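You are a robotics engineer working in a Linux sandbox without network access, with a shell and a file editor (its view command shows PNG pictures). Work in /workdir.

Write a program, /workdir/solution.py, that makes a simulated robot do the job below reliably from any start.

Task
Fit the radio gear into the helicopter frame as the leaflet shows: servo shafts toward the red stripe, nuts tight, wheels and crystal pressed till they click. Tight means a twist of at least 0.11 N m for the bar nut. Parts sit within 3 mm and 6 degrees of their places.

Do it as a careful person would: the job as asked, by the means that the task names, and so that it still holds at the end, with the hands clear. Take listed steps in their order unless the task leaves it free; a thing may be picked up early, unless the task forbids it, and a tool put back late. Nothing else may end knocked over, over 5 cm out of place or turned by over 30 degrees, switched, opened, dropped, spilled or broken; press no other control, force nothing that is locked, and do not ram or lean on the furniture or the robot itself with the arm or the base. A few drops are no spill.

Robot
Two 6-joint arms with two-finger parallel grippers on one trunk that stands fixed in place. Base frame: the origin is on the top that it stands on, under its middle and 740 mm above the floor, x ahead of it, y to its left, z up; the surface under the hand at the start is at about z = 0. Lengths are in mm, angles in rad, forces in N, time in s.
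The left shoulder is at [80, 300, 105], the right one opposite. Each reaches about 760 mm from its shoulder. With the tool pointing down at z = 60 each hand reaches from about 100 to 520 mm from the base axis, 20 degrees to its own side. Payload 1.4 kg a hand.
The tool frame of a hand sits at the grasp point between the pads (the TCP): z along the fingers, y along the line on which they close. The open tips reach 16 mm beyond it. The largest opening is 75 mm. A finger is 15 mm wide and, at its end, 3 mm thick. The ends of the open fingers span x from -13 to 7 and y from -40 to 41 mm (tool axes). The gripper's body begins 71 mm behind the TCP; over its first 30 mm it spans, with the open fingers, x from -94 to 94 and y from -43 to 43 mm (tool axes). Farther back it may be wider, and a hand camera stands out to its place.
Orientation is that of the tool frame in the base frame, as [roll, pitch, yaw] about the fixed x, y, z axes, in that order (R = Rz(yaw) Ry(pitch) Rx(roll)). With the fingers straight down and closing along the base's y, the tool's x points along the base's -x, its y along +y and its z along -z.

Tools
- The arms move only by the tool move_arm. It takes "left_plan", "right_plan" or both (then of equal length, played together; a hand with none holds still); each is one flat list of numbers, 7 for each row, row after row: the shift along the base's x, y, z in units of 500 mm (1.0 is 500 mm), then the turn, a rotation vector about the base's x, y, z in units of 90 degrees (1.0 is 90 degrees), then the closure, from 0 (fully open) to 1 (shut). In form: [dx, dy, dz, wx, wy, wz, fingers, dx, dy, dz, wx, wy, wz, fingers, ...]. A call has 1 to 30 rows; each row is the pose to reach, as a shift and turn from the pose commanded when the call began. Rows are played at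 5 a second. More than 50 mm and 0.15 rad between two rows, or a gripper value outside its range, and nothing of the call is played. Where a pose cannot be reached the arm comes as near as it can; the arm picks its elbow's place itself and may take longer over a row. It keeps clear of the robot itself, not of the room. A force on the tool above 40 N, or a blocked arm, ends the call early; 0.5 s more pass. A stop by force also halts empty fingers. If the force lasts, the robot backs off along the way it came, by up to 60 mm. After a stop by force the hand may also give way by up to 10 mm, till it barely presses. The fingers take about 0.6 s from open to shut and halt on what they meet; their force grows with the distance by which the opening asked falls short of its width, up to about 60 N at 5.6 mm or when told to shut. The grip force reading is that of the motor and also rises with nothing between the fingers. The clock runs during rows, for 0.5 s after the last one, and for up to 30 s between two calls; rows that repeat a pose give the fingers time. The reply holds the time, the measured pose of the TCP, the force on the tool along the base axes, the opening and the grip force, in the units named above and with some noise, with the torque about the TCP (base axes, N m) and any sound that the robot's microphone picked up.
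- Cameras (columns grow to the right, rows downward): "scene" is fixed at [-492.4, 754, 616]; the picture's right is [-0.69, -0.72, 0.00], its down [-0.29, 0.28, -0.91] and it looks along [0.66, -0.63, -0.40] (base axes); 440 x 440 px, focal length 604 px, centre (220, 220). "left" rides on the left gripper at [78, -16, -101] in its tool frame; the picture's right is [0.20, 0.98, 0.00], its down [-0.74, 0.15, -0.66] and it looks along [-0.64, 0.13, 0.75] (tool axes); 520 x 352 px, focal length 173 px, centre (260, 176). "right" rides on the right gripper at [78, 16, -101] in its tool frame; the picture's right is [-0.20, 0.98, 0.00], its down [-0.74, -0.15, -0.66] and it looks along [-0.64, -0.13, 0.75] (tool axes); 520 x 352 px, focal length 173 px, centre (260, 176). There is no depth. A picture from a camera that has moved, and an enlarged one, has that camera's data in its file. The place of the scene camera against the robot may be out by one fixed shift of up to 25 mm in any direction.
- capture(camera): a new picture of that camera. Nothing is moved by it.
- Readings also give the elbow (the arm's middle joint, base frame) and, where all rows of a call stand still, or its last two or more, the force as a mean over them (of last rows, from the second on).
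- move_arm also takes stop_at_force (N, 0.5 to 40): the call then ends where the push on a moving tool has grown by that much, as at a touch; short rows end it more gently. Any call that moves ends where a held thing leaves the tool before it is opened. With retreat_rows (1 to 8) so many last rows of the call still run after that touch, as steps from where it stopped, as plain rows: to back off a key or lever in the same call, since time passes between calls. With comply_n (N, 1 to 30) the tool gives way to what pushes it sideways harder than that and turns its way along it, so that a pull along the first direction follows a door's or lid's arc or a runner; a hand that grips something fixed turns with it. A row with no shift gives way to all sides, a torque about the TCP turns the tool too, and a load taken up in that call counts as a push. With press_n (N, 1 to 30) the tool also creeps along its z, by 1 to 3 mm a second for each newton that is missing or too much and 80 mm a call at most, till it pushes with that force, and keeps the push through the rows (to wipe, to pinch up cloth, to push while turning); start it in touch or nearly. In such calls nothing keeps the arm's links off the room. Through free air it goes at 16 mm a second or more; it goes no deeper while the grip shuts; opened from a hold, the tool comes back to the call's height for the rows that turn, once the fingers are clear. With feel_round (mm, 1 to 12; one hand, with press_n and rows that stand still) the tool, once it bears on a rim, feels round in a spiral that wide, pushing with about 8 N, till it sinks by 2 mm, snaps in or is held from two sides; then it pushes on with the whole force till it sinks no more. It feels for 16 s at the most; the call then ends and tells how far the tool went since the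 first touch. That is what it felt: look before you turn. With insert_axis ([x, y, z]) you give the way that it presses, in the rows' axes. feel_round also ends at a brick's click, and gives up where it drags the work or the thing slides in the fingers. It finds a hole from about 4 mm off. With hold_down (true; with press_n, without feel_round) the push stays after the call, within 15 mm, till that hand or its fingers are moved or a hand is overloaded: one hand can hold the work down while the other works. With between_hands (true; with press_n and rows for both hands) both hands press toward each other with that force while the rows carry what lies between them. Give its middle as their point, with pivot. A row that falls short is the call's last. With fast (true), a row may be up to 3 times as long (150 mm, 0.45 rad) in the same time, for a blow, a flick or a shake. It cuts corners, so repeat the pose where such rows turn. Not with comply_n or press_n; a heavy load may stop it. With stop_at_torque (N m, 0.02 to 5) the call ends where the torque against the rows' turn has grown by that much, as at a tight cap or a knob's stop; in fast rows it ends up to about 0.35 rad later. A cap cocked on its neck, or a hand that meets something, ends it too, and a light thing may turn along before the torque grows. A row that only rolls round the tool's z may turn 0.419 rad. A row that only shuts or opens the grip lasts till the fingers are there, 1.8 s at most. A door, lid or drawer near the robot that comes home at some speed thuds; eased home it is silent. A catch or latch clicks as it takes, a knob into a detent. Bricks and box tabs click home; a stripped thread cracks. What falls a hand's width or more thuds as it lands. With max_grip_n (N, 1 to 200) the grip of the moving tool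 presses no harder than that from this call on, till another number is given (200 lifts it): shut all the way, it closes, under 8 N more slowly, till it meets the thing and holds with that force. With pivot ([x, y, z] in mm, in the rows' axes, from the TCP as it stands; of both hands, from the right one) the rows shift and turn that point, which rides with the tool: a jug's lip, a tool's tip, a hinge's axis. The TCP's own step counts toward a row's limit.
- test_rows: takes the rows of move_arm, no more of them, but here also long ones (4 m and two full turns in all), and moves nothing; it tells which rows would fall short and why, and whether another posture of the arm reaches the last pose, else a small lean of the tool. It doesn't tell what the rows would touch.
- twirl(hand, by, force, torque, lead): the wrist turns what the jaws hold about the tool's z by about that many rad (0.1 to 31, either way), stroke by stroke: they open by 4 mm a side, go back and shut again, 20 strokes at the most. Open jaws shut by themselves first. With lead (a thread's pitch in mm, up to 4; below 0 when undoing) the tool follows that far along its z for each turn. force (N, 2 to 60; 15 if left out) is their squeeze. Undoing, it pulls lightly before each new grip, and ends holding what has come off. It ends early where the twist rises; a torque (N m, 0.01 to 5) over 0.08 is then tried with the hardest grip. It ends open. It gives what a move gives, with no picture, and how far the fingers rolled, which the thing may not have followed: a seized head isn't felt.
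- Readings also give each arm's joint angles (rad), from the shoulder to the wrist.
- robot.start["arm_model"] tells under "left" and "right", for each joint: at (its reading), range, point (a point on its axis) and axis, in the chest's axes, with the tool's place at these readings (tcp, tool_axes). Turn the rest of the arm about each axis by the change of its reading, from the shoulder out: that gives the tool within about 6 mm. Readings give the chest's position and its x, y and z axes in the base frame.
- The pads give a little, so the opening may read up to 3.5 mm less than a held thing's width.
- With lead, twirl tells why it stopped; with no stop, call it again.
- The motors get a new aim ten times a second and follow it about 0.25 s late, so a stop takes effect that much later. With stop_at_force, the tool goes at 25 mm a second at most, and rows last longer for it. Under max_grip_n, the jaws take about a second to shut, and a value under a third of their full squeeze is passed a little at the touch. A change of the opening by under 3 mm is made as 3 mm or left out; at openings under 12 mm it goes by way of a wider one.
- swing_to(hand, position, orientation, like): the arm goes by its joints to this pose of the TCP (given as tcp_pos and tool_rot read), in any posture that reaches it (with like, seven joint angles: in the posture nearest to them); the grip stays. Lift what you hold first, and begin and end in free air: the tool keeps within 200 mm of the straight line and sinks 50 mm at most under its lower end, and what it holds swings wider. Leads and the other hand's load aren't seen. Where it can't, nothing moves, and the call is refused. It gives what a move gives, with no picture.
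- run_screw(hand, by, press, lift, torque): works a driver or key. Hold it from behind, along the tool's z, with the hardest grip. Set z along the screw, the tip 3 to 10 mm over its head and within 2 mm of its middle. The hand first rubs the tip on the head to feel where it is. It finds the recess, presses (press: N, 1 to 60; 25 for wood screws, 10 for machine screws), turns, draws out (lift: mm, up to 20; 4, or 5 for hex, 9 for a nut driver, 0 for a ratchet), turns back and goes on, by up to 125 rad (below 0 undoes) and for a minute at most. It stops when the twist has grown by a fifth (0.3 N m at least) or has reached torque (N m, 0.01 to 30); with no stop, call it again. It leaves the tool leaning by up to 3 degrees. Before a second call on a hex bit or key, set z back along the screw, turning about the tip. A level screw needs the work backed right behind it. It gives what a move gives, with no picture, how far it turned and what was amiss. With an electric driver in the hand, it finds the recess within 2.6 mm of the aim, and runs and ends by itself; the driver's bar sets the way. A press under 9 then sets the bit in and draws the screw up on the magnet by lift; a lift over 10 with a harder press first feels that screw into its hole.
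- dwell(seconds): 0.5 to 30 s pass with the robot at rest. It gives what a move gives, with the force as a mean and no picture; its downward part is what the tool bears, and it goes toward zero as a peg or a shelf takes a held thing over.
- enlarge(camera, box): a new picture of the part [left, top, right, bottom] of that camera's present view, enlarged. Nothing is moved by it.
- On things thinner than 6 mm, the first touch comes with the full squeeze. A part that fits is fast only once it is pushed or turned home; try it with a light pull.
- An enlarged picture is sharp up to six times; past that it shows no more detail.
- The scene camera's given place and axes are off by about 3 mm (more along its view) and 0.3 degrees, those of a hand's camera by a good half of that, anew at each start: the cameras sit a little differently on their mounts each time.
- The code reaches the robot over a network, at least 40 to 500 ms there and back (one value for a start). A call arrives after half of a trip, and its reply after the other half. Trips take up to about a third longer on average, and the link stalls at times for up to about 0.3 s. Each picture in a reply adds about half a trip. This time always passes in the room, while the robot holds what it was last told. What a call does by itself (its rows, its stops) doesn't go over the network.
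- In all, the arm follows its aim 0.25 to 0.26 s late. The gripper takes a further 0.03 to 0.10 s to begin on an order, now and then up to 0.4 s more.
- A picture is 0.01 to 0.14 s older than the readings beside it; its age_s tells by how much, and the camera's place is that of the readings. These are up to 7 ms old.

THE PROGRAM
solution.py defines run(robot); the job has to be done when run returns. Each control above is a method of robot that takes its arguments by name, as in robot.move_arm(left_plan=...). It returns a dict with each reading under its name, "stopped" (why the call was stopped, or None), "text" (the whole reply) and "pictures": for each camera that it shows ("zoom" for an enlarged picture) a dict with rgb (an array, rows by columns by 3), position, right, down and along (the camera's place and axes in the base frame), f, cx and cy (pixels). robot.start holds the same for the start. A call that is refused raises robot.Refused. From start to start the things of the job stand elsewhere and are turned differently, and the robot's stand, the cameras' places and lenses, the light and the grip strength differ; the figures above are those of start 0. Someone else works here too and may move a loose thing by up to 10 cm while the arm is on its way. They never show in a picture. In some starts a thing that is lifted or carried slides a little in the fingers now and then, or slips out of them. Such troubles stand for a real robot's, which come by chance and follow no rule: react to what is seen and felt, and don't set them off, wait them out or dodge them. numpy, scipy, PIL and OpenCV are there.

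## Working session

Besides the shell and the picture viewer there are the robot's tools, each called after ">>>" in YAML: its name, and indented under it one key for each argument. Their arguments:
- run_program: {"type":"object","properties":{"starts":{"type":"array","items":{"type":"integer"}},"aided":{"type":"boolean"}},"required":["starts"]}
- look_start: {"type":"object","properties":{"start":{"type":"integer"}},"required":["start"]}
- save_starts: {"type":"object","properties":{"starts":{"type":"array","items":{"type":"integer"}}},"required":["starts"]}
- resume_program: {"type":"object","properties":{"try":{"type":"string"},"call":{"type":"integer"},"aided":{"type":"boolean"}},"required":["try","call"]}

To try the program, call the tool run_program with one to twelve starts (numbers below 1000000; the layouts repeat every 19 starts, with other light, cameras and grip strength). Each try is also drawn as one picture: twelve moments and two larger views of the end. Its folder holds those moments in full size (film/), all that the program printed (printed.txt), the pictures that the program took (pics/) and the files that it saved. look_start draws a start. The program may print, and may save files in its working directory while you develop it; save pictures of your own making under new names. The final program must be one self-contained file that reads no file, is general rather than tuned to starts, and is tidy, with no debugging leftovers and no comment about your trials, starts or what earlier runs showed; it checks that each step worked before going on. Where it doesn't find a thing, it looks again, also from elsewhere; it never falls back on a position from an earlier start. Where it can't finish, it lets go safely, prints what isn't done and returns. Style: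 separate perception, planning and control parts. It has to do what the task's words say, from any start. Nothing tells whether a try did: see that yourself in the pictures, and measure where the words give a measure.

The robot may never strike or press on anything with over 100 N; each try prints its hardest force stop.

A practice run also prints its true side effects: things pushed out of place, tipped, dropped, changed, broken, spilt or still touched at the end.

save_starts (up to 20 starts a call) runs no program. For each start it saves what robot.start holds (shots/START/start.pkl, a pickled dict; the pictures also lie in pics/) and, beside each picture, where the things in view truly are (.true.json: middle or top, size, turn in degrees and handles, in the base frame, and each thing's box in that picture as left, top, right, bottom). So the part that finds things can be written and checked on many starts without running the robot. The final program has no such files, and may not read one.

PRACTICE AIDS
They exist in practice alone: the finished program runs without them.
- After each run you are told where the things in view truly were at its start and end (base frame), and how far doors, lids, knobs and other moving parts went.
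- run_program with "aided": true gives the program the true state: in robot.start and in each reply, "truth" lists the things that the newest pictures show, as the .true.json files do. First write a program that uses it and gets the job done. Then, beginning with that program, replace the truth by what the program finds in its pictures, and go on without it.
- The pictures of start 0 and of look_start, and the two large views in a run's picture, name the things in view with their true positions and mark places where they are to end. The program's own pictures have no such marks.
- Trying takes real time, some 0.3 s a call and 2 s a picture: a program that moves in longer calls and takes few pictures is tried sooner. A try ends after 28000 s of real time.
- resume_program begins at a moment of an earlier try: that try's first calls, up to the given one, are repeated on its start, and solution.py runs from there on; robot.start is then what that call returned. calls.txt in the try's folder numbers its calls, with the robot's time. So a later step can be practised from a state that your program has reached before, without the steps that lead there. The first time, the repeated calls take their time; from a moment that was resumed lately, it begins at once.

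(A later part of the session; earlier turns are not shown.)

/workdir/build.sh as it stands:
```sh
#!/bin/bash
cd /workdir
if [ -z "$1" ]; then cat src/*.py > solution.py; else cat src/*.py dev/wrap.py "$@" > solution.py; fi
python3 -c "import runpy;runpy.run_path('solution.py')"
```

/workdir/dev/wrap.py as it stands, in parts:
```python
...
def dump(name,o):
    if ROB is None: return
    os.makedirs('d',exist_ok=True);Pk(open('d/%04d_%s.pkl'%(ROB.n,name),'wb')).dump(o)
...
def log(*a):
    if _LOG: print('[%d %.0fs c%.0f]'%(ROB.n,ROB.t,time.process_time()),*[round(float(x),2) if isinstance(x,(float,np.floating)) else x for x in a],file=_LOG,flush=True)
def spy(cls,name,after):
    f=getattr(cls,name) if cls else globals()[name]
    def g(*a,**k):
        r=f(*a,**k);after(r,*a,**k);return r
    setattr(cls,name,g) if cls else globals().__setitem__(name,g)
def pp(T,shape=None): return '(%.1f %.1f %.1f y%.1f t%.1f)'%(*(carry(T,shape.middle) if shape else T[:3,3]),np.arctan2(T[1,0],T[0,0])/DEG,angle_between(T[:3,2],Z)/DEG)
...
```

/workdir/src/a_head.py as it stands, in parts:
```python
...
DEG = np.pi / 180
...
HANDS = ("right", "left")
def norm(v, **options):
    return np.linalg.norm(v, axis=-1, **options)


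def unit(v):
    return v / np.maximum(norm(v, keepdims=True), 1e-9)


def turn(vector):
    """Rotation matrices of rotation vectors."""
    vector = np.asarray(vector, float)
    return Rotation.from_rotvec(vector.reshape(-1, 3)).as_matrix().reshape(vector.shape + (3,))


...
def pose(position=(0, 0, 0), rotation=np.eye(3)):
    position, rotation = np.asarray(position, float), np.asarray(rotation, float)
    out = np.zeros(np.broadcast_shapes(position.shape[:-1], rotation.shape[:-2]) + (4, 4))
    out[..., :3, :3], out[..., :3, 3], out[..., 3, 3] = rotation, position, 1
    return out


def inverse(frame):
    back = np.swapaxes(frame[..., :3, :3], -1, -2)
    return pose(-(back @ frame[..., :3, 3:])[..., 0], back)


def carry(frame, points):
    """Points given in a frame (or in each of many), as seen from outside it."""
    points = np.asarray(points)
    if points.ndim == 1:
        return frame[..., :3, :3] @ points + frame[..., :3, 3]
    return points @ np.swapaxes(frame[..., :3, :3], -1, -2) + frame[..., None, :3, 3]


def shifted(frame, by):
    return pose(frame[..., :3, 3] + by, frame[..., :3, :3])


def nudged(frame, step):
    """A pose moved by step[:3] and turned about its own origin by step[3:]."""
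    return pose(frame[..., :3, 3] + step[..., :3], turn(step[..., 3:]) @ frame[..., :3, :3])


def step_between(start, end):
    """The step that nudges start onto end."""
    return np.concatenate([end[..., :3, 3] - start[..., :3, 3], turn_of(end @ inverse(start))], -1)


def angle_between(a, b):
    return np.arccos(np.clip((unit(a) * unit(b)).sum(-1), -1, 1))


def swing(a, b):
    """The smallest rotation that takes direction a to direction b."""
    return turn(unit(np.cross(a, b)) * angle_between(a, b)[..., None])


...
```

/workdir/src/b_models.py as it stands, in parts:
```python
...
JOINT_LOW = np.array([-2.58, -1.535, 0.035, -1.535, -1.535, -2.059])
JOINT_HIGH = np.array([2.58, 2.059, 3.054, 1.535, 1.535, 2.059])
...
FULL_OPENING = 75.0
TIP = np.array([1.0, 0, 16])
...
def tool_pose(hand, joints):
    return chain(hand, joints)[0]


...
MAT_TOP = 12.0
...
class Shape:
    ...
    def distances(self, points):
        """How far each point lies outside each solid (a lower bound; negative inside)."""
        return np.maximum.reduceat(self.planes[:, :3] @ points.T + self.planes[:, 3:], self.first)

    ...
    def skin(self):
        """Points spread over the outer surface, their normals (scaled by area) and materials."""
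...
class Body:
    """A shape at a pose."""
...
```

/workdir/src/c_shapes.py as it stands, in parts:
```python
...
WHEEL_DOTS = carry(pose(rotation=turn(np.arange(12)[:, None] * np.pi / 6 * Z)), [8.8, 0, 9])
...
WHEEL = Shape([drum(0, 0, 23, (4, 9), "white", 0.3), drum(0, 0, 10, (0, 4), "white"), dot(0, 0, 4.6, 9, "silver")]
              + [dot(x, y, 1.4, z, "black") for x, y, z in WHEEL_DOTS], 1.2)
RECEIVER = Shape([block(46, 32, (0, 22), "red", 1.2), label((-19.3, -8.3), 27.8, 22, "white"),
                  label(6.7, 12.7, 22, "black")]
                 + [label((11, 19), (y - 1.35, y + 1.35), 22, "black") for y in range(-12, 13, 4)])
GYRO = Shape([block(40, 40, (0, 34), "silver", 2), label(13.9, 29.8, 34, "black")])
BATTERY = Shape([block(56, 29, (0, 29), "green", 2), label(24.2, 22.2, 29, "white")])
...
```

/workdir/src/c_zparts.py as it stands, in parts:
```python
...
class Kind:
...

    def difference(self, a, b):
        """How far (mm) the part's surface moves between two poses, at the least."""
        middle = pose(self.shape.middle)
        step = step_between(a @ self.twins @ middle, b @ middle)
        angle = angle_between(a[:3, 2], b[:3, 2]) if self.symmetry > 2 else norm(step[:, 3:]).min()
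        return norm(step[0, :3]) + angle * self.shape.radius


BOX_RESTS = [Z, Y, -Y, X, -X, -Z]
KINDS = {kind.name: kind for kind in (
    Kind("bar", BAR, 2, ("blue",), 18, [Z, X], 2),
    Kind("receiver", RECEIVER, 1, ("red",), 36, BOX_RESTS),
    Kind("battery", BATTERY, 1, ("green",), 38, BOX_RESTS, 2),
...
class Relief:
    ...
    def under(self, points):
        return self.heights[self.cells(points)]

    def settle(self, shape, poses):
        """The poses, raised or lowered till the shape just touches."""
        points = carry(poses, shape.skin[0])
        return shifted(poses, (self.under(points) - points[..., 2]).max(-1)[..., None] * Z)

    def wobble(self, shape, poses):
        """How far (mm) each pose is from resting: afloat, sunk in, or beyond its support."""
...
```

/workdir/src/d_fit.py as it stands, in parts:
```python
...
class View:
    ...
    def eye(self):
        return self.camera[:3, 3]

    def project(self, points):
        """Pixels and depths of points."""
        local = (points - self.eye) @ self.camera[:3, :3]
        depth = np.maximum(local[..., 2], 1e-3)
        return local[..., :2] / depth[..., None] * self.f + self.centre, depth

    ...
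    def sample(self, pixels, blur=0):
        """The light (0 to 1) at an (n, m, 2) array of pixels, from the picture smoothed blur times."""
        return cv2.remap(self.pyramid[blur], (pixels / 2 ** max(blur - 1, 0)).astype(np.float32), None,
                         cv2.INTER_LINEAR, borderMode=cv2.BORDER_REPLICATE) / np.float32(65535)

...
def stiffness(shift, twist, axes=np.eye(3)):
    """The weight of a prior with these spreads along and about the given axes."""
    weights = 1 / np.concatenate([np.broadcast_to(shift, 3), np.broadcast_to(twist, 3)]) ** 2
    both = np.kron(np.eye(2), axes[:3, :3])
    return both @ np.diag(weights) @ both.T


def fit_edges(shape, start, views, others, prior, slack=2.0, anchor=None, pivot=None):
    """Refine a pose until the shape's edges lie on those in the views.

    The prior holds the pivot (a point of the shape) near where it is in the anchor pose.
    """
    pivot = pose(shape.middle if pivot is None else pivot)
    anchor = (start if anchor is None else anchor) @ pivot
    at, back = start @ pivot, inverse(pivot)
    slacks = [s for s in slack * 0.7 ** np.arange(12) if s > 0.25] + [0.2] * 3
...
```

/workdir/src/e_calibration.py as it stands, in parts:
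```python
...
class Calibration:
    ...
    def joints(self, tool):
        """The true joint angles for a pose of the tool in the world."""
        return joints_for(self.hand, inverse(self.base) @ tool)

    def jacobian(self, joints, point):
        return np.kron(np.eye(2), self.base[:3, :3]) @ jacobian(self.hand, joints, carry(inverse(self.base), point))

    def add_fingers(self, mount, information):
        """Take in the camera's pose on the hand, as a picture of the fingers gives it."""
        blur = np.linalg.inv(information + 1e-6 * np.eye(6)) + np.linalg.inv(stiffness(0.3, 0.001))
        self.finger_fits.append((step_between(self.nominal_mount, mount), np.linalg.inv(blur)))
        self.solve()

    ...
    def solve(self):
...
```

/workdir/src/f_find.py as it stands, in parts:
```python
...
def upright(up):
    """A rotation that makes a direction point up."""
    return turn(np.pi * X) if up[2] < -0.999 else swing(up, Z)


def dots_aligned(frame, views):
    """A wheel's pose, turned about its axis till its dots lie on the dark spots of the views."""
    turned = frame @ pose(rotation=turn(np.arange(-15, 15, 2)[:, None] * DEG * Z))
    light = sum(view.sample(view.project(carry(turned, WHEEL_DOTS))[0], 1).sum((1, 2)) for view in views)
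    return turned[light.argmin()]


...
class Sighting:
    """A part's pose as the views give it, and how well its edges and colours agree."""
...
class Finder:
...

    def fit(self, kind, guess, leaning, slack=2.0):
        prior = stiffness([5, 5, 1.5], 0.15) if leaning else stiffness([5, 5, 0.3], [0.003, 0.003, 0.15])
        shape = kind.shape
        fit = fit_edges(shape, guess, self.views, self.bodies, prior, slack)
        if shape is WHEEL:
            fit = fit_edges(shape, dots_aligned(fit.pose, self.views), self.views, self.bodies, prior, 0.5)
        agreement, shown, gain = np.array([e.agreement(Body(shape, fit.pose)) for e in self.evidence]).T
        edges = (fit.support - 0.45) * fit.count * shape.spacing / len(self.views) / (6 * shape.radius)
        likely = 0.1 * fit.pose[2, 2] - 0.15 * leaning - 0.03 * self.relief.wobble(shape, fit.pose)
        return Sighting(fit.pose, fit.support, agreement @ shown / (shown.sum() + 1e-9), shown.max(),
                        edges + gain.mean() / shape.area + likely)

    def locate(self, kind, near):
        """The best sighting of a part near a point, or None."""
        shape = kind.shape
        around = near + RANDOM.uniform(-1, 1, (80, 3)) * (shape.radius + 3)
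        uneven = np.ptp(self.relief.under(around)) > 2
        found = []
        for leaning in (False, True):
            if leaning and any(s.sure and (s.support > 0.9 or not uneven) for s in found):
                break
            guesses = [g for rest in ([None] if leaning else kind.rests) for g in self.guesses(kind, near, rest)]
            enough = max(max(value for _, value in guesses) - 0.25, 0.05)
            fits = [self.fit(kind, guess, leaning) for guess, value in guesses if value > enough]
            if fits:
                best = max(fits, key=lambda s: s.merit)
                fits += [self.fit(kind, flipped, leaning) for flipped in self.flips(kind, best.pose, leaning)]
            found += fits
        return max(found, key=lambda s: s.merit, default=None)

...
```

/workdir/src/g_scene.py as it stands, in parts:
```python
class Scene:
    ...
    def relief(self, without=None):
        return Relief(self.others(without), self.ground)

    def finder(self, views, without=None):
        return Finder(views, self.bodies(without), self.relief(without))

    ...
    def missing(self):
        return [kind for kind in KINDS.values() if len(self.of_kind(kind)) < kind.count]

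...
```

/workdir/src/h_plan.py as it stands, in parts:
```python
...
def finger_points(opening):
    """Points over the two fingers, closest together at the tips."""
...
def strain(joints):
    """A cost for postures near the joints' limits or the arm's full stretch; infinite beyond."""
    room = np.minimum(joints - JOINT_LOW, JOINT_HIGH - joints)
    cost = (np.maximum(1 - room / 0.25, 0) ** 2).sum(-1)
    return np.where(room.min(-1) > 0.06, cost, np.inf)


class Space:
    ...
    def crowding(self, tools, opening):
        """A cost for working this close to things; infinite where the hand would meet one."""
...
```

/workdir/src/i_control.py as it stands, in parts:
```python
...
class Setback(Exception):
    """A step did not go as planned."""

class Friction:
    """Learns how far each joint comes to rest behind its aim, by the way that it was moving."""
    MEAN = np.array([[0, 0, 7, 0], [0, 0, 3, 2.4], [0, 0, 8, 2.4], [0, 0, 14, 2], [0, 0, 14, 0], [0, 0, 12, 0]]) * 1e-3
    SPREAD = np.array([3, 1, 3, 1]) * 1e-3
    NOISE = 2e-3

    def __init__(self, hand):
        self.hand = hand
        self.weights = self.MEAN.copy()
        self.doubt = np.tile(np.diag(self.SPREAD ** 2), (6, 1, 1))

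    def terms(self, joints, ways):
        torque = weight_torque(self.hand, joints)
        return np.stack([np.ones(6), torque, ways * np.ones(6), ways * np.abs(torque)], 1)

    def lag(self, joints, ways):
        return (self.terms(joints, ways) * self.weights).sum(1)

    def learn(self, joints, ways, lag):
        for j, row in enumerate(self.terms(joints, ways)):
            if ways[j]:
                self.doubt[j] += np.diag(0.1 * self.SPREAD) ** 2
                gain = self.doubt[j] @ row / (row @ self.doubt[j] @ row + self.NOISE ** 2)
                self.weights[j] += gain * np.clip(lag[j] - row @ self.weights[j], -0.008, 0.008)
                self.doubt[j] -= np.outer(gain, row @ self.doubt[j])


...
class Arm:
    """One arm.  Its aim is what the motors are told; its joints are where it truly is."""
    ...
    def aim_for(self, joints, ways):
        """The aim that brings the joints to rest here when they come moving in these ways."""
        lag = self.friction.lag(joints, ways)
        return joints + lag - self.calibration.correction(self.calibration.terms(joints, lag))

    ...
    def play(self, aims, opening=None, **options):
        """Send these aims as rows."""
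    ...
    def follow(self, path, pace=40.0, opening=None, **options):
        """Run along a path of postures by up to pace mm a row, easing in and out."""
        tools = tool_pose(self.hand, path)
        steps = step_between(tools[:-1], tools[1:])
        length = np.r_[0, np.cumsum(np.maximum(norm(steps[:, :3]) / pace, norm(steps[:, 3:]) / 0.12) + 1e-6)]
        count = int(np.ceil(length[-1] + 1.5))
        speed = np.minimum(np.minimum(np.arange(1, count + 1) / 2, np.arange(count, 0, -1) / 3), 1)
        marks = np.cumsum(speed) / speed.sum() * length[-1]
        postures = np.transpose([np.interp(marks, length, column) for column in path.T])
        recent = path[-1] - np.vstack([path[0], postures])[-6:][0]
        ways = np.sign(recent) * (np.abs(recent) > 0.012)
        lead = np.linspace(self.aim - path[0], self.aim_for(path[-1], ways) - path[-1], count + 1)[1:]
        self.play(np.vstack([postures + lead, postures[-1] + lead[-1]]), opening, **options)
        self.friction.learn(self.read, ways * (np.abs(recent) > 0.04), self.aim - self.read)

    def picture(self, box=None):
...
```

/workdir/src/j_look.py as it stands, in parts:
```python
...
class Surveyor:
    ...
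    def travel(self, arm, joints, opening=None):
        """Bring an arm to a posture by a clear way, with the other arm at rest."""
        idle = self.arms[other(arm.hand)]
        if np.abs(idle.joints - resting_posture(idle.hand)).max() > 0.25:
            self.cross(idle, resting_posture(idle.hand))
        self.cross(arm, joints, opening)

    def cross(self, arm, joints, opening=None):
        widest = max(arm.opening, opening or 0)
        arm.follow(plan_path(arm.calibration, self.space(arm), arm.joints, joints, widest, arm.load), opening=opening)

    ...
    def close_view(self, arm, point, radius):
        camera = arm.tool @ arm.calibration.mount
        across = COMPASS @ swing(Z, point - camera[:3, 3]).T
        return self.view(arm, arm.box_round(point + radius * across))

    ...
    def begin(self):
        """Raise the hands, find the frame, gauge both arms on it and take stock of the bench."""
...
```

```bash
cd /workdir && cat > src/h_zgrasp.py <<'E'
# ======================================================================================
# Planning: grasps and regrasps
# ======================================================================================

# Points of the pad (tool x, z) that may meet the part, with their costs: the middle, or a corner.
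PINCHES = (((0, 11), 0.0), ((4, 13), 0.7), ((-4, 13), 0.7))
LEANS = np.arange(48) * 7.5 * DEG
HOVER = 32.0
REGRASP_COST = 2.5


def box_holds(shape):
    """Holds for a box: across each pair of faces, at the middle or near any edge."""
    size, holds = shape.high - shape.low, []
    for axis in np.eye(3):
        points = [shape.middle + way * (size / 2 - 6) for way in BOX_RESTS if not way @ axis]
        holds.append((axis, size @ axis, size @ axis, [(point, 0.005 * size @ axis) for point in points]))
    return holds


# For each kind: closing axis, width there, width to be cleared, and contact points with costs.
HOLDS = {
    "servo": [(Y, 20, 20, [((0, 0, 30.5), 0), ((0, 0, 33), 0.25), ((0, 0, 22), 0.1)]),
              (X, 40, 50, [((0, 4, 11), 0.3), ((0, -4, 11), 0.3)]),
              (Z, 36, 40, [((-8, 3, 18), 0.6), ((-8, -3, 18), 0.6)])],
    "bar": [(X, 16, 16, [((0, 0, 8), 0), ((0, 0, 11), 0.2)]), (Y, 16, 16, [((0, 0, 12.5), 0.5)])],
    "nut": [(Y, 17.7, 18, [((0, 0, 6), 0), ((0, 0, 8), 0.2)])],
    "wheel": [(Y, 23, 23, [((0, 0, 6), 0), ((0, 0, 7.5), 0.3)])],
    "crystal": [(Y, 12, 12, [((0, 0, 18.5), 0), ((1, 0, 16.5), 0.2), ((-1, 0, 16.5), 0.2)]),
                (X, 6, 6, [((0, 0, 18.5), 0)])],
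    "receiver": box_holds(RECEIVER), "gyro": box_holds(GYRO), "battery": box_holds(BATTERY)}


@dataclass(eq=False)
class Grasp:
    """The tool's pose in a part's axes, with the point of contact and the widths there."""
    tool: np.ndarray
    contact: np.ndarray
    width: float
    span: float
    cost: float


@lru_cache
def grasps_of(kind):
    grasps = []
    for axis, width, span, contacts in HOLDS[kind.name]:
        for closing in [axis] if kind.symmetry > 1 and not axis[2] else [axis, -axis]:
            down = -X if axis[2] else -Z
            axes = turn(LEANS[:, None] * closing) @ np.c_[np.cross(closing, down), closing, down]
            for (contact, cost), ((x, z), extra) in itertools.product(contacts, PINCHES[:3 if width < 25 else 1]):
                for tool in pose(contact, axes) @ pose([-x, 0, -z]):
                    if kind.shape.distances(carry(tool, finger_points(round(width) + 2))).min() > 0.2:
                        grasps.append(Grasp(tool, np.array(contact, float), width, span, cost + extra))
    return np.array(grasps)


def retreat(tool):
    """The way out of a grasp: upward, but never along the line on which the fingers close."""
    closing = tool[..., :3, 1]
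    return unit(Z - closing * closing[..., 2:])


def hovering(tool, by=HOVER):
    return shifted(tool, by * retreat(tool))


@dataclass
class Transfer:
    """One carry: the hand, its grasp, the part's pose before and after, and whether that is its seat."""
    hand: str
    grasp: Grasp
    start: np.ndarray
    end: np.ndarray
    final: bool
    cost: float


class TransferPlanner:
    """Finds the next carry that brings a part toward its seat, by way of a regrasp if need be."""
    SPOTS = [(x, y) for x in (-105, -140, -175, -207, -270) for y in range(-260, 261, 20)]

    def __init__(self, part, calibrations, spaces, shunned=()):
        self.part, self.kind, self.calibrations, self.spaces = part, part.kind, calibrations, spaces
        self.relief = spaces["right"].relief
        self.shunned = shunned

    def costs(self, hand, poses, grasps, lean_weight, checked=True):
        """The cost of each grasp (last axis) with the part at each pose."""
        tools = poses @ np.array([grasp.tool for grasp in grasps]).reshape(-1, 4, 4)
        calibration = self.calibrations[hand]
        lean = angle_between(tools[..., :3, 2], -Z)
        slant = np.abs(tools[..., 2, 1])
        cost = np.where((lean < 62 * DEG) & (slant < 0.55), lean_weight * (lean / 0.5) ** 2 + 6 * slant ** 2, np.inf)
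        for by in (0, HOVER):
            fine = np.isfinite(cost)
            if fine.any():
                cost[fine] += strain(calibration.joints(hovering(tools[fine], by)))
        spans = np.array([grasp.span for grasp in grasps])
        for span in set(spans) if checked else ():
            fine = np.isfinite(cost) & (spans == span)
            if fine.any():
                cost[fine] += np.concatenate([self.spaces[hand].crowding(some, span + 8)
                                              for some in np.array_split(tools[fine], fine.sum() // 500 + 1)])
        return cost

    def plan(self, seat):
        """The best carry, or None."""
        grasps = grasps_of(self.kind)
        own = np.array([grasp.cost for grasp in grasps])
        starts, seats = self.part.pose @ self.kind.twins, seat @ self.kind.twins
        pick = {hand: self.costs(hand, starts[:, None], grasps, 0.2) + own + self.dislike(hand, starts, grasps)
                for hand in HANDS}
        put = {hand: self.costs(hand, seats[:, None], grasps, 1.2) for hand in HANDS}
        options = []
        for hand in HANDS:
            total = pick[hand].min(0) + put[hand].min(0) + own
            k = total.argmin()
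            options.append(Transfer(hand, grasps[k], starts[pick[hand][:, k].argmin()],
                                    seats[put[hand][:, k].argmin()], True, total[k]))
        onward = {hand: put[hand].min(0) + 2 * own for hand in HANDS}
        bound = min(c.min() for c in pick.values()) + min(c.min() for c in onward.values()) + REGRASP_COST
        if bound < min(option.cost for option in options):
            options += self.regrasps(grasps, starts, pick, onward)
        best = min(options, key=lambda option: option.cost)
        return best if np.isfinite(best.cost) else None

    def dislike(self, hand, starts, grasps):
        """A cost for grasps like those that have failed."""
        tools = starts[:, None] @ np.array([grasp.tool for grasp in grasps])
        return sum(1.5 * (np.abs(tools - failed)[..., :3, :3].max((-1, -2)) < 0.2)
                   for failed_hand, failed in self.shunned if failed_hand == hand)

    def free_spots(self):
        """A few places, apart from one another, with the most room round them."""
        spots = np.c_[self.SPOTS, np.zeros(len(self.SPOTS))]
        spots[:, 2] = self.relief.under(spots)
        ring = carry(pose(rotation=turn(np.arange(40)[:, None] * np.pi / 20 * Z)), X)
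        radii = np.arange(2, 110, 6)
        rise = self.relief.under(spots[:, None, None] + radii[:, None, None] * ring) - spots[:, 2, None, None]
        blocked = np.where(radii < 0.8 * self.kind.shape.radius, np.abs(rise).max(2), rise.max(2)) > 1
        room = np.where(blocked.any(1), radii[blocked.argmax(1)], radii[-1]) * (spots[:, 2] <= MAT_TOP + 1)
        chosen = []
        for k in np.argsort(-room):
            if room[k] > min(self.kind.shape.radius, 40) + 8 and all(norm(spots[k] - spot) > 70 for spot in chosen):
                chosen.append(spots[k])
        return chosen[:8]

    def stations(self):
        """Poses in which the part can be set down and taken anew."""
        kind = self.kind
        rests = [Z] if self.part.pose[2, 2] > -0.3 else [Z] + [up for up in (X, Y, -Y) if up[0] or kind.symmetry < 3]
        yaws = np.arange(0, 2 * np.pi / kind.symmetry - 0.01, np.pi / 6)
        return np.array([pose(spot, turn(yaw * Z) @ upright(up)) @ pose(-kind.shape.middle)
                         for spot in self.free_spots() for up in rests for yaw in yaws]).reshape(-1, 4, 4)

    def regrasps(self, grasps, starts, pick, onward):
        """Carries to stations, each costed with what remains to be done from there."""
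        shape, twins = self.kind.shape, self.kind.twins
        stations = self.stations()
        if not len(stations):
            return []
        stations = self.relief.settle(shape, stations)
        stations = stations[np.ptp(self.relief.under(carry(stations, shape.skin[0] * 1.1)), 1) < 1]
        remaining = 9.0 - 3 * (stations[:, 2, 2] - self.part.pose[2, 2])
        for hand in HANDS:
            best = np.argsort(onward[hand])[:12]
            again = self.costs(hand, (stations[:, None] @ twins)[:, :, None], grasps[best], 0.2) + onward[hand][best]
            remaining = np.minimum(remaining, again.min((1, 2)))
        remaining += REGRASP_COST + norm(stations[:, :3, 3] - self.part.middle) / 500
        options = []
        for hand in HANDS:
            usable = np.flatnonzero(np.isfinite(pick[hand].min(0)))
            for k in np.argsort(remaining)[:40] if len(usable) else ():
                if remaining[k] + pick[hand].min() > min([option.cost for option in options], default=np.inf) or len(options) > 16 * (1 + HANDS.index(hand)):
                    break
                releases, tilt_cost = self.releases(stations[k] @ twins[::max(1, len(twins) // 12)], grasps[usable])
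                total = self.costs(hand, releases, grasps[usable], 0.2) + tilt_cost + pick[hand].min(0)[usable]
                best = np.unravel_index(total.argmin(), total.shape)
                if np.isfinite(total[best]):
                    start = starts[pick[hand][:, usable[best[-1]]].argmin()]
                    options.append(Transfer(hand, grasps[usable[best[-1]]], start, releases[best], False, total[best] + remaining[k]))
        return options

    def releases(self, poses, grasps):
        """For each tilt, pose and grasp: the part tipped about the closing line, so little that it falls back."""
        shape = self.kind.shape
        size = np.ptp(carry(poses[0], shape.corners), 0)
        safe = 0.6 * np.arctan2(min(shape.high[:2] - shape.low[:2]), size[2])
        tilts = np.linspace(-1, 1, 5 if self.part.pose[2, 2] < 0.8 else 1) * min(safe, 0.4) * (self.part.pose[2, 2] < 0.8)
        closing = np.array([grasp.tool[:3, 1] for grasp in grasps])
        middle = pose(shape.middle)
        tipped = (poses @ middle)[:, None] @ pose(rotation=turn(tilts[:, None, None, None] * closing)) @ inverse(middle)
        floor = carry(poses[0], shape.corners)[:, 2].min()
        lowest = (tipped[..., 2, :3] @ shape.corners.T).min(-1) + tipped[..., 2, 3]
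        return shifted(tipped, (floor - lowest)[..., None] * Z), (tilts[:, None, None] / safe) ** 2


E
python3 - <<'E'
p='/workdir/src/f_find.py';s=open(p).read()
a=s.index('    def fit(self, kind');b=s.index('    def locate(')
s=s[:a]+'''    def fit(self, kind, guess, leaning, slack=2.0):
        """Fit a guess to each view on its own, since the views disagree a little, and merge the fits."""
        shape, middle = kind.shape, pose(kind.shape.middle)
        prior = stiffness([5, 5, 1.5], 0.15) if leaning else stiffness([5, 5, 0.3], [0.003, 0.003, 0.15])
        weight, pull, marks = prior.copy(), np.zeros(6), []
        for view, evidence in zip(self.views, self.evidence):
            fit = fit_part(shape, guess, view, self.bodies, prior, slack)
            agreement, shown, gain = evidence.agreement(Body(shape, fit.pose))
            edges = (fit.support - 0.45) * fit.count * shape.spacing / (6 * shape.radius)
            marks.append((shown + 1e-6, fit.support, agreement, edges + gain / shape.area))
            certainty = loosened(fit.information, 0.5, 0.01)
            weight += certainty
            pull += certainty @ step_between(guess @ middle, kind.nearest(fit.pose, guess) @ middle)
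        merged = nudged(guess @ middle, np.linalg.solve(weight, pull)) @ inverse(middle)
        shown, support, agreement, merit = np.transpose(marks)
        likely = 0.1 * merged[2, 2] - 0.15 * leaning - 0.03 * self.relief.wobble(shape, merged)
        return Sighting(merged, np.average(support, weights=shown), np.average(agreement, weights=shown),
                        shown.max(), merit.mean() + likely)

'''+s[b:]
s=s.replace('''def dots_aligned(frame, views):
    """A wheel's pose, turned about its axis till its dots lie on the dark spots of the views."""
    turned = frame @ pose(rotation=turn(np.arange(-15, 15, 2)[:, None] * DEG * Z))
    light = sum(view.sample(view.project(carry(turned, WHEEL_DOTS))[0], 1).sum((1, 2)) for view in views)
    return turned[light.argmin()]
''','''def fit_part(shape, guess, view, others, prior, slack, pivot=None):
    """Fit a part's edges; a wheel is also turned till its dots lie on the dark spots."""
    fit = fit_edges(shape, guess, [view], others, prior, slack, pivot=pivot)
    if shape is not WHEEL:
        return fit
    turns = pose(rotation=turn(np.arange(-15, 15, 2)[:, None] * DEG * Z))
    light = view.sample(view.project(carry(fit.pose @ turns, WHEEL_DOTS))[0], 1).sum((1, 2))
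    best = turns[light.argmin()]
    return fit_edges(shape, fit.pose @ best, [view], others, prior, 0.5, guess @ best, pivot)
''')
s=s.replace('''    def locate(self, kind, near):
        """The best sighting of a part near a point, or None."""
''','''    def locate(self, kind, near, expected=None):
        """The best sighting of a part near a point, or None."""
''').replace('''        found = []
        for leaning''','''        found = [] if expected is None else [self.fit(kind, expected, expected[2, 2] < 0.999, 3)]
        for leaning''')
open(p,'w').write(s)
p='/workdir/src/d_fit.py';s=open(p).read()
s=s.replace('''def fit_edges(''','''def loosened(information, shift, twist):
    """A fit's certainty with some more doubt added."""
    return np.linalg.inv(np.linalg.inv(information + 1e-6 * np.eye(6)) + np.linalg.inv(stiffness(shift, twist)))


def fit_edges(''')
open(p,'w').write(s)
p='/workdir/src/e_calibration.py';s=open(p).read()
s=s.replace('''        blur = np.linalg.inv(information + 1e-6 * np.eye(6)) + np.linalg.inv(stiffness(0.3, 0.001))
        self.finger_fits.append((step_between(self.nominal_mount, mount), np.linalg.inv(blur)))''','''        self.finger_fits.append((step_between(self.nominal_mount, mount), loosened(information, 0.3, 0.001)))''')
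open(p,'w').write(s)
p='/workdir/src/c_zparts.py';s=open(p).read()
a=s.index('    def difference(');b=s.index('BOX_RESTS =')
s=s[:a]+'''    def nearest(self, frame, like):
        """Of the poses that are as good as this one, the one that is turned most like another."""
        if self.symmetry > 2:
            return pose(frame[:3, 3], swing(like[:3, 2], frame[:3, 2] + 1e-6 * like[:3, 0]) @ like[:3, :3])
        poses = frame @ self.twins
        return poses[norm(step_between(poses, like)[:, 3:]).argmin()]

    def difference(self, a, b):
        """How far (mm) the part's surface moves between two poses."""
        middle = pose(self.shape.middle)
        step = step_between(self.nearest(a, b) @ middle, b @ middle)
        return norm(step[:3]) + norm(step[3:]) * self.shape.radius


'''+s[b:]
open(p,'w').write(s)
p='/workdir/src/i_control.py';s=open(p).read()
s=s.replace("[[0, 0, 7, 0], [0, 0, 3, 2.4], [0, 0, 8, 2.4], [0, 0, 14, 2], [0, 0, 14, 0], [0, 0, 12, 0]]","[[0, 0, 7, 0], [-2, 0, 2, 2.5], [-5, 0, 8, 2], [0, -2, 12, 5], [0, -4, 13, 6], [0, 0, 12, 0]]")
s=s.replace("        self.friction.learn(self.read, ways * (np.abs(recent) > 0.04), self.aim - self.read)\n",'''
    def miss(self, goal, point):
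        """The step from the tool to a goal, taken at a point that rides with the tool."""
        return step_between(self.tool @ pose(point), goal @ pose(point))

    def fewest_joints(self, goal, point, allowed):
        """The posture for a goal, leaving those joints stuck that are better left alone."""
        exact = self.calibration.joints(goal)
        if not (np.minimum(exact - JOINT_LOW, JOINT_HIGH - exact) > -0.02).all():
            raise Setback("the place is out of reach")
        effect = self.calibration.jacobian(exact, carry(goal, point)) / allowed[:, None]
        options = []
        for moving in map(np.array, itertools.product((False, True), repeat=6)):
            offset = np.where(moving, 0, self.joints - exact)
            if moving.any():
                offset[moving] = np.linalg.lstsq(effect[:, moving], -effect @ offset, rcond=None)[0]
            scatter = ((effect * LANDING_SCATTER * moving) ** 2).sum()
            options.append((norm(effect @ offset) ** 2 + 0.5 * scatter + 0.03 * moving.sum(), exact + offset))
        return min(options[1:], key=lambda option: option[0])[1]

    def glide(self, target, pace=10.0):
        """Bring the joints exactly to a nearby posture.

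        A stuck joint cannot make a small step, so it backs off first and takes a run-up.
        The joints that have far to go set off when those have landed.
        """
        start = self.joints
        change = target - start
        far = np.abs(change) > 0.8 * RUN_UP
        near = ~far & (np.abs(change) > 1e-6)
        rise = jacobian(self.hand, start, tool_pose(self.hand, start)[:3, 3])[2]
        ways = np.where(near & (np.abs(rise) > 25), -np.sign(rise), np.sign(change)) * (far | near)
        end = self.aim_for(target, ways)
        ready = np.where(far, self.aim_for(start, ways / 2), end)
        rows = []
        if near.any():
            back = np.where(near, self.aim_for(target - ways * RUN_UP, -ways), ready)
            rows += [back] + list(np.linspace(back, ready, 4))
        if far.any():
            step = step_between(*tool_pose(self.hand, [start, target]))
            count = int(max(norm(step[:3]) / pace, norm(step[3:]) / 0.07)) + 3
            setting_off = np.where(far, self.aim_for(start, ways), end)
            rows += list(np.linspace(setting_off, end, count + 1)[1:])
        self.play(rows + [end] * 2, comply_n=30)
        self.friction.learn(self.read, ways, self.aim - self.read)

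    def reach(self, goal, allowed, point=TIP, tries=4):
        """Bring the tool to a goal in free air, to within the allowed shift and turn."""
        for _ in range(tries):
            if (np.abs(self.miss(goal, point)) < allowed).all():
                return True
            self.glide(self.fewest_joints(goal, point, allowed))
        return (np.abs(self.miss(goal, point)) < allowed).all()

    def relax(self):
        """Let the motors stop pulling, so that the joints neither creep nor press."""
        self.play([self.aim_for(self.joints, 0)])

    def set_opening(self, opening, **options):
        self.play([self.aim], opening, **options)
''')
s=s.replace('''class Friction:''','''RUN_UP = 0.025
LANDING_SCATTER = np.array([1, 1.5, 1.5, 2, 2, 2]) * 1e-3


class Friction:''')
open(p,'w').write(s)
E
cat > src/k_handle.py <<'E'
# ======================================================================================
# The job: taking hold of parts and setting them down
# ======================================================================================

def tolerance(across, up, tilt, yaw):
    return np.array([across, across, up, tilt * DEG, tilt * DEG, yaw * DEG])


class Handler(Surveyor):
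    """Finds parts, takes them in a grasp that suits their seat, and watches that they stay held."""

    def plan(self, part, seat, shunned=()):
        spaces = {hand: self.space(arm, part) for hand, arm in self.arms.items()}
        calibrations = {hand: arm.calibration for hand, arm in self.arms.items()}
        return TransferPlanner(part, calibrations, spaces, shunned).plan(seat)

    def check_part(self, arm, part, views=()):
        """Look closely at a loose part from where the arm is; gives the view, or None if it is not there."""
        view = self.close_view(arm, part.middle, 1.15 * part.shape.radius + 8)
        sighting = self.scene.finder([*views, view], part).locate(part.kind, part.middle, part.pose)
        if not (sighting and sighting.sure):
            return None
        part.pose = part.kind.nearest(sighting.pose, part.pose)
        return view

    def pick(self, part, transfer):
        arm, grasp = self.arms[transfer.hand], transfer.grasp
        part.pose = transfer.start
        space = self.space(arm, part)
        opening = min(((grasp.span + extra) for extra in (22, 15, 9)),
                      key=lambda o: space.crowding(part.pose @ grasp.tool, o) - 0.03 * o + (o > FULL_OPENING))
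        self.travel(arm, arm.calibration.joints(hovering(part.pose @ grasp.tool)), max(opening, 50))
        if not self.check_part(arm, part) or part.kind.difference(part.pose, transfer.start) > 10:
            raise Setback("the part is not where it was")
        tool = part.pose @ grasp.tool
        arm.set_opening(opening)
        arm.reach(hovering(tool), tolerance(3, 10, 3, 3))
        arm.reach(tool, tolerance(1.5, 1.2, 1.5, 2), tries=3)
        arm.set_opening(0, max_grip_n=30)
        arm.held, arm.grip = part, inverse(arm.tool) @ part.pose
        return arm


E
cat >> dev/wrap.py <<'E'
_glide=Arm.glide
def _g(s,target,*a,**k):
    q=s.joints;_glide(s,target,*a,**k);e=s.joints-target
    log('   glide',s.hand[0],np.rint((target-q)*1e3).astype(int),'err',(e*1e3).round(1),(s.tool-s.calibration.tool(target))[:3,3].round(1));GL.append((s.hand,q,target,e))
GL=[];Arm.glide=_g
def tp(T): return '(%.0f %.0f %.0f h%.0f l%.0f)'%(*T[:3,3],np.arctan2(-T[0,1],T[1,1])/DEG,np.arcsin(-T[2,0])/DEG)
spy(TransferPlanner,'plan',lambda r,P,*a:log('plan',P.kind.name,r and (r.hand,r.final,round(r.cost,2),r.grasp.contact.tolist(),r.grasp.width,tp(r.start@r.grasp.tool),tp(r.end@r.grasp.tool),pp(r.end))))
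E
cat > dev/m2.py <<'E'
@harness
def run(robot):
    S=Handler(robot);S.begin()
    log('missing',[k.name for k in S.scene.missing()]);dump('state',S)
E
./build.sh dev/m2.py
```

```text
(no output)
```

>>> run_program:
  starts: [0,2,16,9]

```text
start 0: the program ran to its end; ended at 185 s after 96 calls; force stops 0; side effects: none; picture: runs/014_start0/film.png
truly, at the start (base frame, mm): servo middle [410.0, -132.0, 34.0], turned -90.0 degrees; servo middle [437.0, -197.0, 34.0], turned -63.0 degrees; servo middle [309.0, -137.0, 34.0], turned -57.0 degrees; servo middle [320.0, -192.0, 34.0], turned -90.0 degrees; clamp bar middle [255.0, 63.0, 20.0], turned -90.0 degrees; clamp bar middle [163.0, 70.0, 20.0], turned 92.0 degrees; flight battery middle [235.0, 282.0, 27.0], turned -23.0 degrees; silver gyro middle [410.0, 278.0, 29.0], turned -90.0 degrees; red receiver middle [301.0, 262.0, 23.0], turned 167.0 degrees; bar nut middle [255.0, -57.0, 18.0], turned -90.0 degrees; bar nut middle [201.0, -104.0, 18.0], turned 119.0 degrees; servo wheel middle [250.0, -112.0, 17.0], turned -90.0 degrees; servo wheel middle [250.0, -167.0, 17.0], turned -90.0 degrees; servo wheel middle [148.0, -126.0, 5.0], turned 153.0 degrees; servo wheel middle [105.0, -38.0, 5.0], turned 30.0 degrees; receiver crystal middle [376.0, 237.0, 15.0], turned -108.0 degrees
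truly, at the end (base frame, mm): servo middle [410.0, -132.0, 34.0], turned -90.0 degrees; servo middle [437.0, -197.0, 34.0], turned -63.0 degrees; clamp bar middle [255.0, 63.0, 20.0], turned -90.0 degrees; clamp bar middle [163.0, 70.0, 20.0], turned 92.0 degrees; flight battery middle [235.0, 282.0, 27.0], turned -23.0 degrees; silver gyro middle [410.0, 278.0, 29.0], turned -90.0 degrees; red receiver middle [301.0, 262.0, 23.0], turned 167.0 degrees; servo wheel middle [250.0, -167.0, 17.0], turned -90.0 degrees; servo wheel middle [148.0, -126.0, 5.0], turned 153.0 degrees; servo wheel middle [105.0, -38.0, 5.0], turned 30.0 degrees; receiver crystal middle [376.0, 237.0, 15.0], turned -108.0 degrees; orange t-shirt middle [257.0, -376.0, 37.0], its own corners (two of the hem, then the upper outer ends) [[277.0, -431.0, 3.0], [240.0, -377.0, 1.0], [275.0, -284.0, 1.0], [307.0, -355.0, 1.0]], the middle of its top edge [274.0, -337.0, 53.0], 17% lying open; blue plug middle [329.0, -515.0, 7.0], turned -90.0 degrees; blue lead middle [225.0, -545.0, 3.0]; blue plug middle [329.0, -575.0, 7.0], turned -90.0 degrees; radio board middle [310.0, 68.0, 9.0], turned -90.0 degrees

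start 2: the program ran to its end; ended at 135 s after 114 calls; force stops 0; side effects: none; picture: runs/014_start2/film.png
truly, at the start (base frame, mm): servo middle [477.0, -147.0, 34.0], turned 86.0 degrees; servo middle [301.0, -55.0, 34.0], turned 167.0 degrees; servo middle [370.0, -132.0, 34.0], turned -90.0 degrees; servo middle [292.0, -250.0, 10.0], turned 121.0 degrees; clamp bar middle [305.0, 63.0, 20.0], turned -90.0 degrees; clamp bar middle [177.0, 118.0, 8.0], turned -101.0 degrees; flight battery middle [226.0, 319.0, 27.0], turned 30.0 degrees; silver gyro middle [473.0, 266.0, 29.0], turned -155.0 degrees; red receiver middle [339.0, 212.0, 23.0], turned 2.0 degrees; bar nut middle [344.0, -38.0, 18.0], turned -101.0 degrees; bar nut middle [277.0, 166.0, 18.0], turned -70.0 degrees; servo wheel middle [300.0, -167.0, 17.0], turned -90.0 degrees; receiver crystal middle [334.0, 134.0, 15.0], turned 35.0 degrees; orange t-shirt middle [307.0, -376.0, 37.0], its own corners (two of the hem, then the upper outer ends) [[327.0, -431.0, 3.0], [290.0, -377.0, 1.0], [324.0, -284.0, 1.0], [357.0, -355.0, 1.0]], the middle of its top edge [324.0, -337.0, 53.0], 17% lying open; red tape gun middle [324.0, 459.0, 29.0], turned 2.0 degrees; helicopter frame middle [430.0, 68.0, 45.0], turned -90.0 degrees
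truly, at the end (base frame, mm): servo middle [477.0, -147.0, 34.0], turned 86.0 degrees; servo middle [301.0, -55.0, 34.0], turned 167.0 degrees; servo middle [370.0, -132.0, 34.0], turned -90.0 degrees; servo middle [292.0, -250.0, 10.0], turned 121.0 degrees; clamp bar middle [305.0, 63.0, 20.0], turned -90.0 degrees; clamp bar middle [177.0, 118.0, 8.0], turned -101.0 degrees; flight battery middle [226.0, 319.0, 27.0], turned 30.0 degrees; silver gyro middle [473.0, 266.0, 29.0], turned -155.0 degrees; red receiver middle [339.0, 212.0, 23.0], turned 2.0 degrees; bar nut middle [344.0, -38.0, 18.0], turned -101.0 degrees; bar nut middle [277.0, 166.0, 18.0], turned -70.0 degrees; servo wheel middle [300.0, -167.0, 17.0], turned -90.0 degrees; receiver crystal middle [334.0, 134.0, 15.0], turned 35.0 degrees; orange t-shirt middle [307.0, -376.0, 37.0], its own corners (two of the hem, then the upper outer ends) [[327.0, -431.0, 3.0], [290.0, -377.0, 1.0], [324.0, -284.0, 1.0], [357.0, -355.0, 1.0]], the middle of its top edge [324.0, -337.0, 53.0], 17% lying open; blue lead middle [275.0, -545.0, 3.0]; blue plug middle [379.0, -515.0, 7.0], turned -90.0 degrees

start 16: the program ran to its end; ended at 140 s after 108 calls; force stops 0; side effects: none; picture: runs/014_start16/film.png
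truly, at the start (base frame, mm): servo middle [460.0, -32.0, 34.0], turned -90.0 degrees; servo middle [413.0, -108.0, 34.0], turned -16.0 degrees; servo middle [370.0, -32.0, 34.0], turned -90.0 degrees; servo middle [357.0, -120.0, 34.0], turned 1.0 degrees; clamp bar middle [305.0, 163.0, 20.0], turned -90.0 degrees; flight battery middle [280.0, 373.0, 27.0], turned -90.0 degrees; silver gyro middle [476.0, 358.0, 29.0], turned -59.0 degrees; red receiver middle [400.0, 361.0, 23.0], turned 163.0 degrees; bar nut middle [344.0, 61.0, 18.0], turned 76.0 degrees; bar nut middle [217.0, -9.0, 18.0], turned 17.0 degrees; servo wheel middle [142.0, 62.0, 5.0], turned -131.0 degrees; servo wheel middle [179.0, -101.0, 5.0], turned -167.0 degrees; receiver crystal middle [356.0, 349.0, 15.0], turned 142.0 degrees; orange t-shirt middle [307.0, -276.0, 37.0], its own corners (two of the hem, then the upper outer ends) [[327.0, -331.0, 3.0], [290.0, -277.0, 1.0], [325.0, -184.0, 1.0], [357.0, -255.0, 1.0]], the middle of its top edge [324.0, -237.0, 53.0], 17% lying open; helicopter frame middle [430.0, 168.0, 45.0], turned -90.0 degrees; radio board middle [360.0, 168.0, 9.0], turned -90.0 degrees
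truly, at the end (base frame, mm): servo middle [460.0, -32.0, 34.0], turned -90.0 degrees; servo middle [413.0, -108.0, 34.0], turned -16.0 degrees; servo middle [370.0, -32.0, 34.0], turned -90.0 degrees; servo middle [357.0, -120.0, 34.0], turned 1.0 degrees; clamp bar middle [305.0, 163.0, 20.0], turned -90.0 degrees; flight battery middle [280.0, 373.0, 27.0], turned -90.0 degrees; silver gyro middle [476.0, 358.0, 29.0], turned -59.0 degrees; red receiver middle [400.0, 361.0, 23.0], turned 163.0 degrees; bar nut middle [344.0, 61.0, 18.0], turned 76.0 degrees; servo wheel middle [142.0, 62.0, 5.0], turned -131.0 degrees; servo wheel middle [179.0, -101.0, 5.0], turned -167.0 degrees; receiver crystal middle [356.0, 349.0, 15.0], turned 142.0 degrees; blue lead middle [275.0, -445.0, 3.0]; orange t-shirt middle [307.0, -276.0, 37.0], its own corners (two of the hem, then the upper outer ends) [[327.0, -331.0, 3.0], [290.0, -277.0, 1.0], [325.0, -184.0, 1.0], [357.0, -255.0, 1.0]], the middle of its top edge [324.0, -237.0, 53.0], 17% lying open; red tape gun middle [324.0, 559.0, 29.0], turned 2.0 degrees; blue plug middle [379.0, -415.0, 7.0], turned -90.0 degrees

start 9: the program ran to its end; ended at 167 s after 99 calls; force stops 0; side effects: none; picture: runs/014_start9/film.png
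truly, at the start (base frame, mm): servo middle [460.0, -132.0, 34.0], turned -90.0 degrees; servo middle [448.0, -218.0, 34.0], turned 42.0 degrees; servo middle [370.0, -132.0, 34.0], turned -90.0 degrees; servo middle [374.0, -253.0, 10.0], turned -62.0 degrees; clamp bar middle [305.0, 63.0, 20.0], turned -90.0 degrees; clamp bar middle [206.0, 92.0, 19.0], turned 138.0 degrees; flight battery middle [212.0, 344.0, 27.0], turned -38.0 degrees; silver gyro middle [489.0, 275.0, 29.0], turned 0.0 degrees; red receiver middle [352.0, 262.0, 23.0], turned -150.0 degrees; bar nut middle [305.0, -57.0, 18.0], turned -90.0 degrees; servo wheel middle [300.0, -112.0, 17.0], turned -90.0 degrees; servo wheel middle [288.0, -227.0, 10.0], turned 165.0 degrees; servo wheel middle [152.0, 8.0, 5.0], turned 84.0 degrees; servo wheel middle [205.0, -50.0, 11.0], turned 90.0 degrees; receiver crystal middle [418.0, -102.0, 15.0], turned 156.0 degrees; orange t-shirt middle [307.0, -376.0, 37.0], its own corners (two of the hem, then the upper outer ends) [[327.0, -431.0, 3.0], [290.0, -377.0, 1.0], [325.0, -284.0, 1.0], [357.0, -355.0, 1.0]], the middle of its top edge [324.0, -337.0, 53.0], 17% lying open
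truly, at the end (base frame, mm): servo middle [460.0, -132.0, 34.0], turned -90.0 degrees; servo middle [448.0, -218.0, 34.0], turned 42.0 degrees; servo middle [374.0, -253.0, 10.0], turned -62.0 degrees; clamp bar middle [305.0, 63.0, 20.0], turned -90.0 degrees; clamp bar middle [206.0, 92.0, 19.0], turned 138.0 degrees; flight battery middle [212.0, 344.0, 27.0], turned -38.0 degrees; silver gyro middle [489.0, 275.0, 29.0], turned 0.0 degrees; red receiver middle [352.0, 262.0, 23.0], turned -150.0 degrees; bar nut middle [305.0, -57.0, 18.0], turned -90.0 degrees; servo wheel middle [152.0, 8.0, 5.0], turned 84.0 degrees; servo wheel middle [205.0, -50.0, 11.0], turned 90.0 degrees; orange t-shirt middle [307.0, -376.0, 37.0], its own corners (two of the hem, then the upper outer ends) [[327.0, -431.0, 3.0], [290.0, -377.0, 1.0], [325.0, -284.0, 1.0], [357.0, -355.0, 1.0]], the middle of its top edge [324.0, -337.0, 53.0], 17% lying open; blue lead middle [275.0, -545.0, 3.0]; blue plug middle [379.0, -515.0, 7.0], turned -90.0 degrees; radio board middle [360.0, 68.0, 9.0], turned -90.0 degrees; blue plug middle [379.0, -575.0, 7.0], turned -90.0 degrees
```

```bash
cd /workdir; tail -qn2 runs/014*/log.txt; grep -h "True" runs/014_start{2,16,9}/log.txt | grep -v " t0\.\| t1\.[0-9])" | cut -c1-130
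```

```text
[96 183s c15] missing ['servo']
[96 183s c15] end
[108 140s c23] missing ['nut']
[108 140s c23] end
[114 135s c31] missing ['servo', 'gyro']
[114 135s c31] end
[99 166s c20] missing []
[99 166s c20] end
[52 70s c6] locate bar 1 (-252.2 48.6 8.0 y-65.2 t90.0) sup 0.88 agr 0.88 sh 1.00 m 1.41 True
[73 80s c17] locate crystal 1 (-95.6 66.8 15.0 y124.7 t87.7) sup 0.62 agr 0.71 sh 1.00 m 0.96 True
[66 79s c15] locate crystal 1 (-73.7 180.0 15.0 y-125.9 t87.7) sup 0.58 agr 0.76 sh 1.00 m 0.89 True
[71 95s c16] locate wheel 1 (-249.9 -270.0 4.5 y128.9 t180.0) sup 0.87 agr 0.84 sh 1.00 m 1.27 True
[80 95s c21] locate wheel 1 (-134.9 -298.8 7.1 y82.9 t32.8) sup 0.88 agr 0.75 sh 0.83 m 0.63 True
[47 90s c5] locate wheel 1 (-223.0 -119.3 9.5 y-94.1 t74.5) sup 0.80 agr 0.59 sh 1.00 m 1.07 True
[52 90s c6] locate bar 1 (-221.3 24.8 18.8 y49.0 t10.8) sup 0.90 agr 0.93 sh 1.00 m 1.18 True
[72 125s c16] locate servo 1 (-55.3 -321.6 10.0 y-144.3 t90.0) sup 0.89 agr 0.59 sh 0.98 m 0.68 True
[76 125s c18] locate wheel 1 (-142.5 -294.9 10.9 y-139.4 t60.6) sup 0.81 agr 0.81 sh 0.99 m 0.87 True
[77 125s c18] locate crystal 1 (-11.6 -169.7 15.0 y-110.7 t87.7) sup 0.82 agr 0.74 sh 1.00 m 1.17 True
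```

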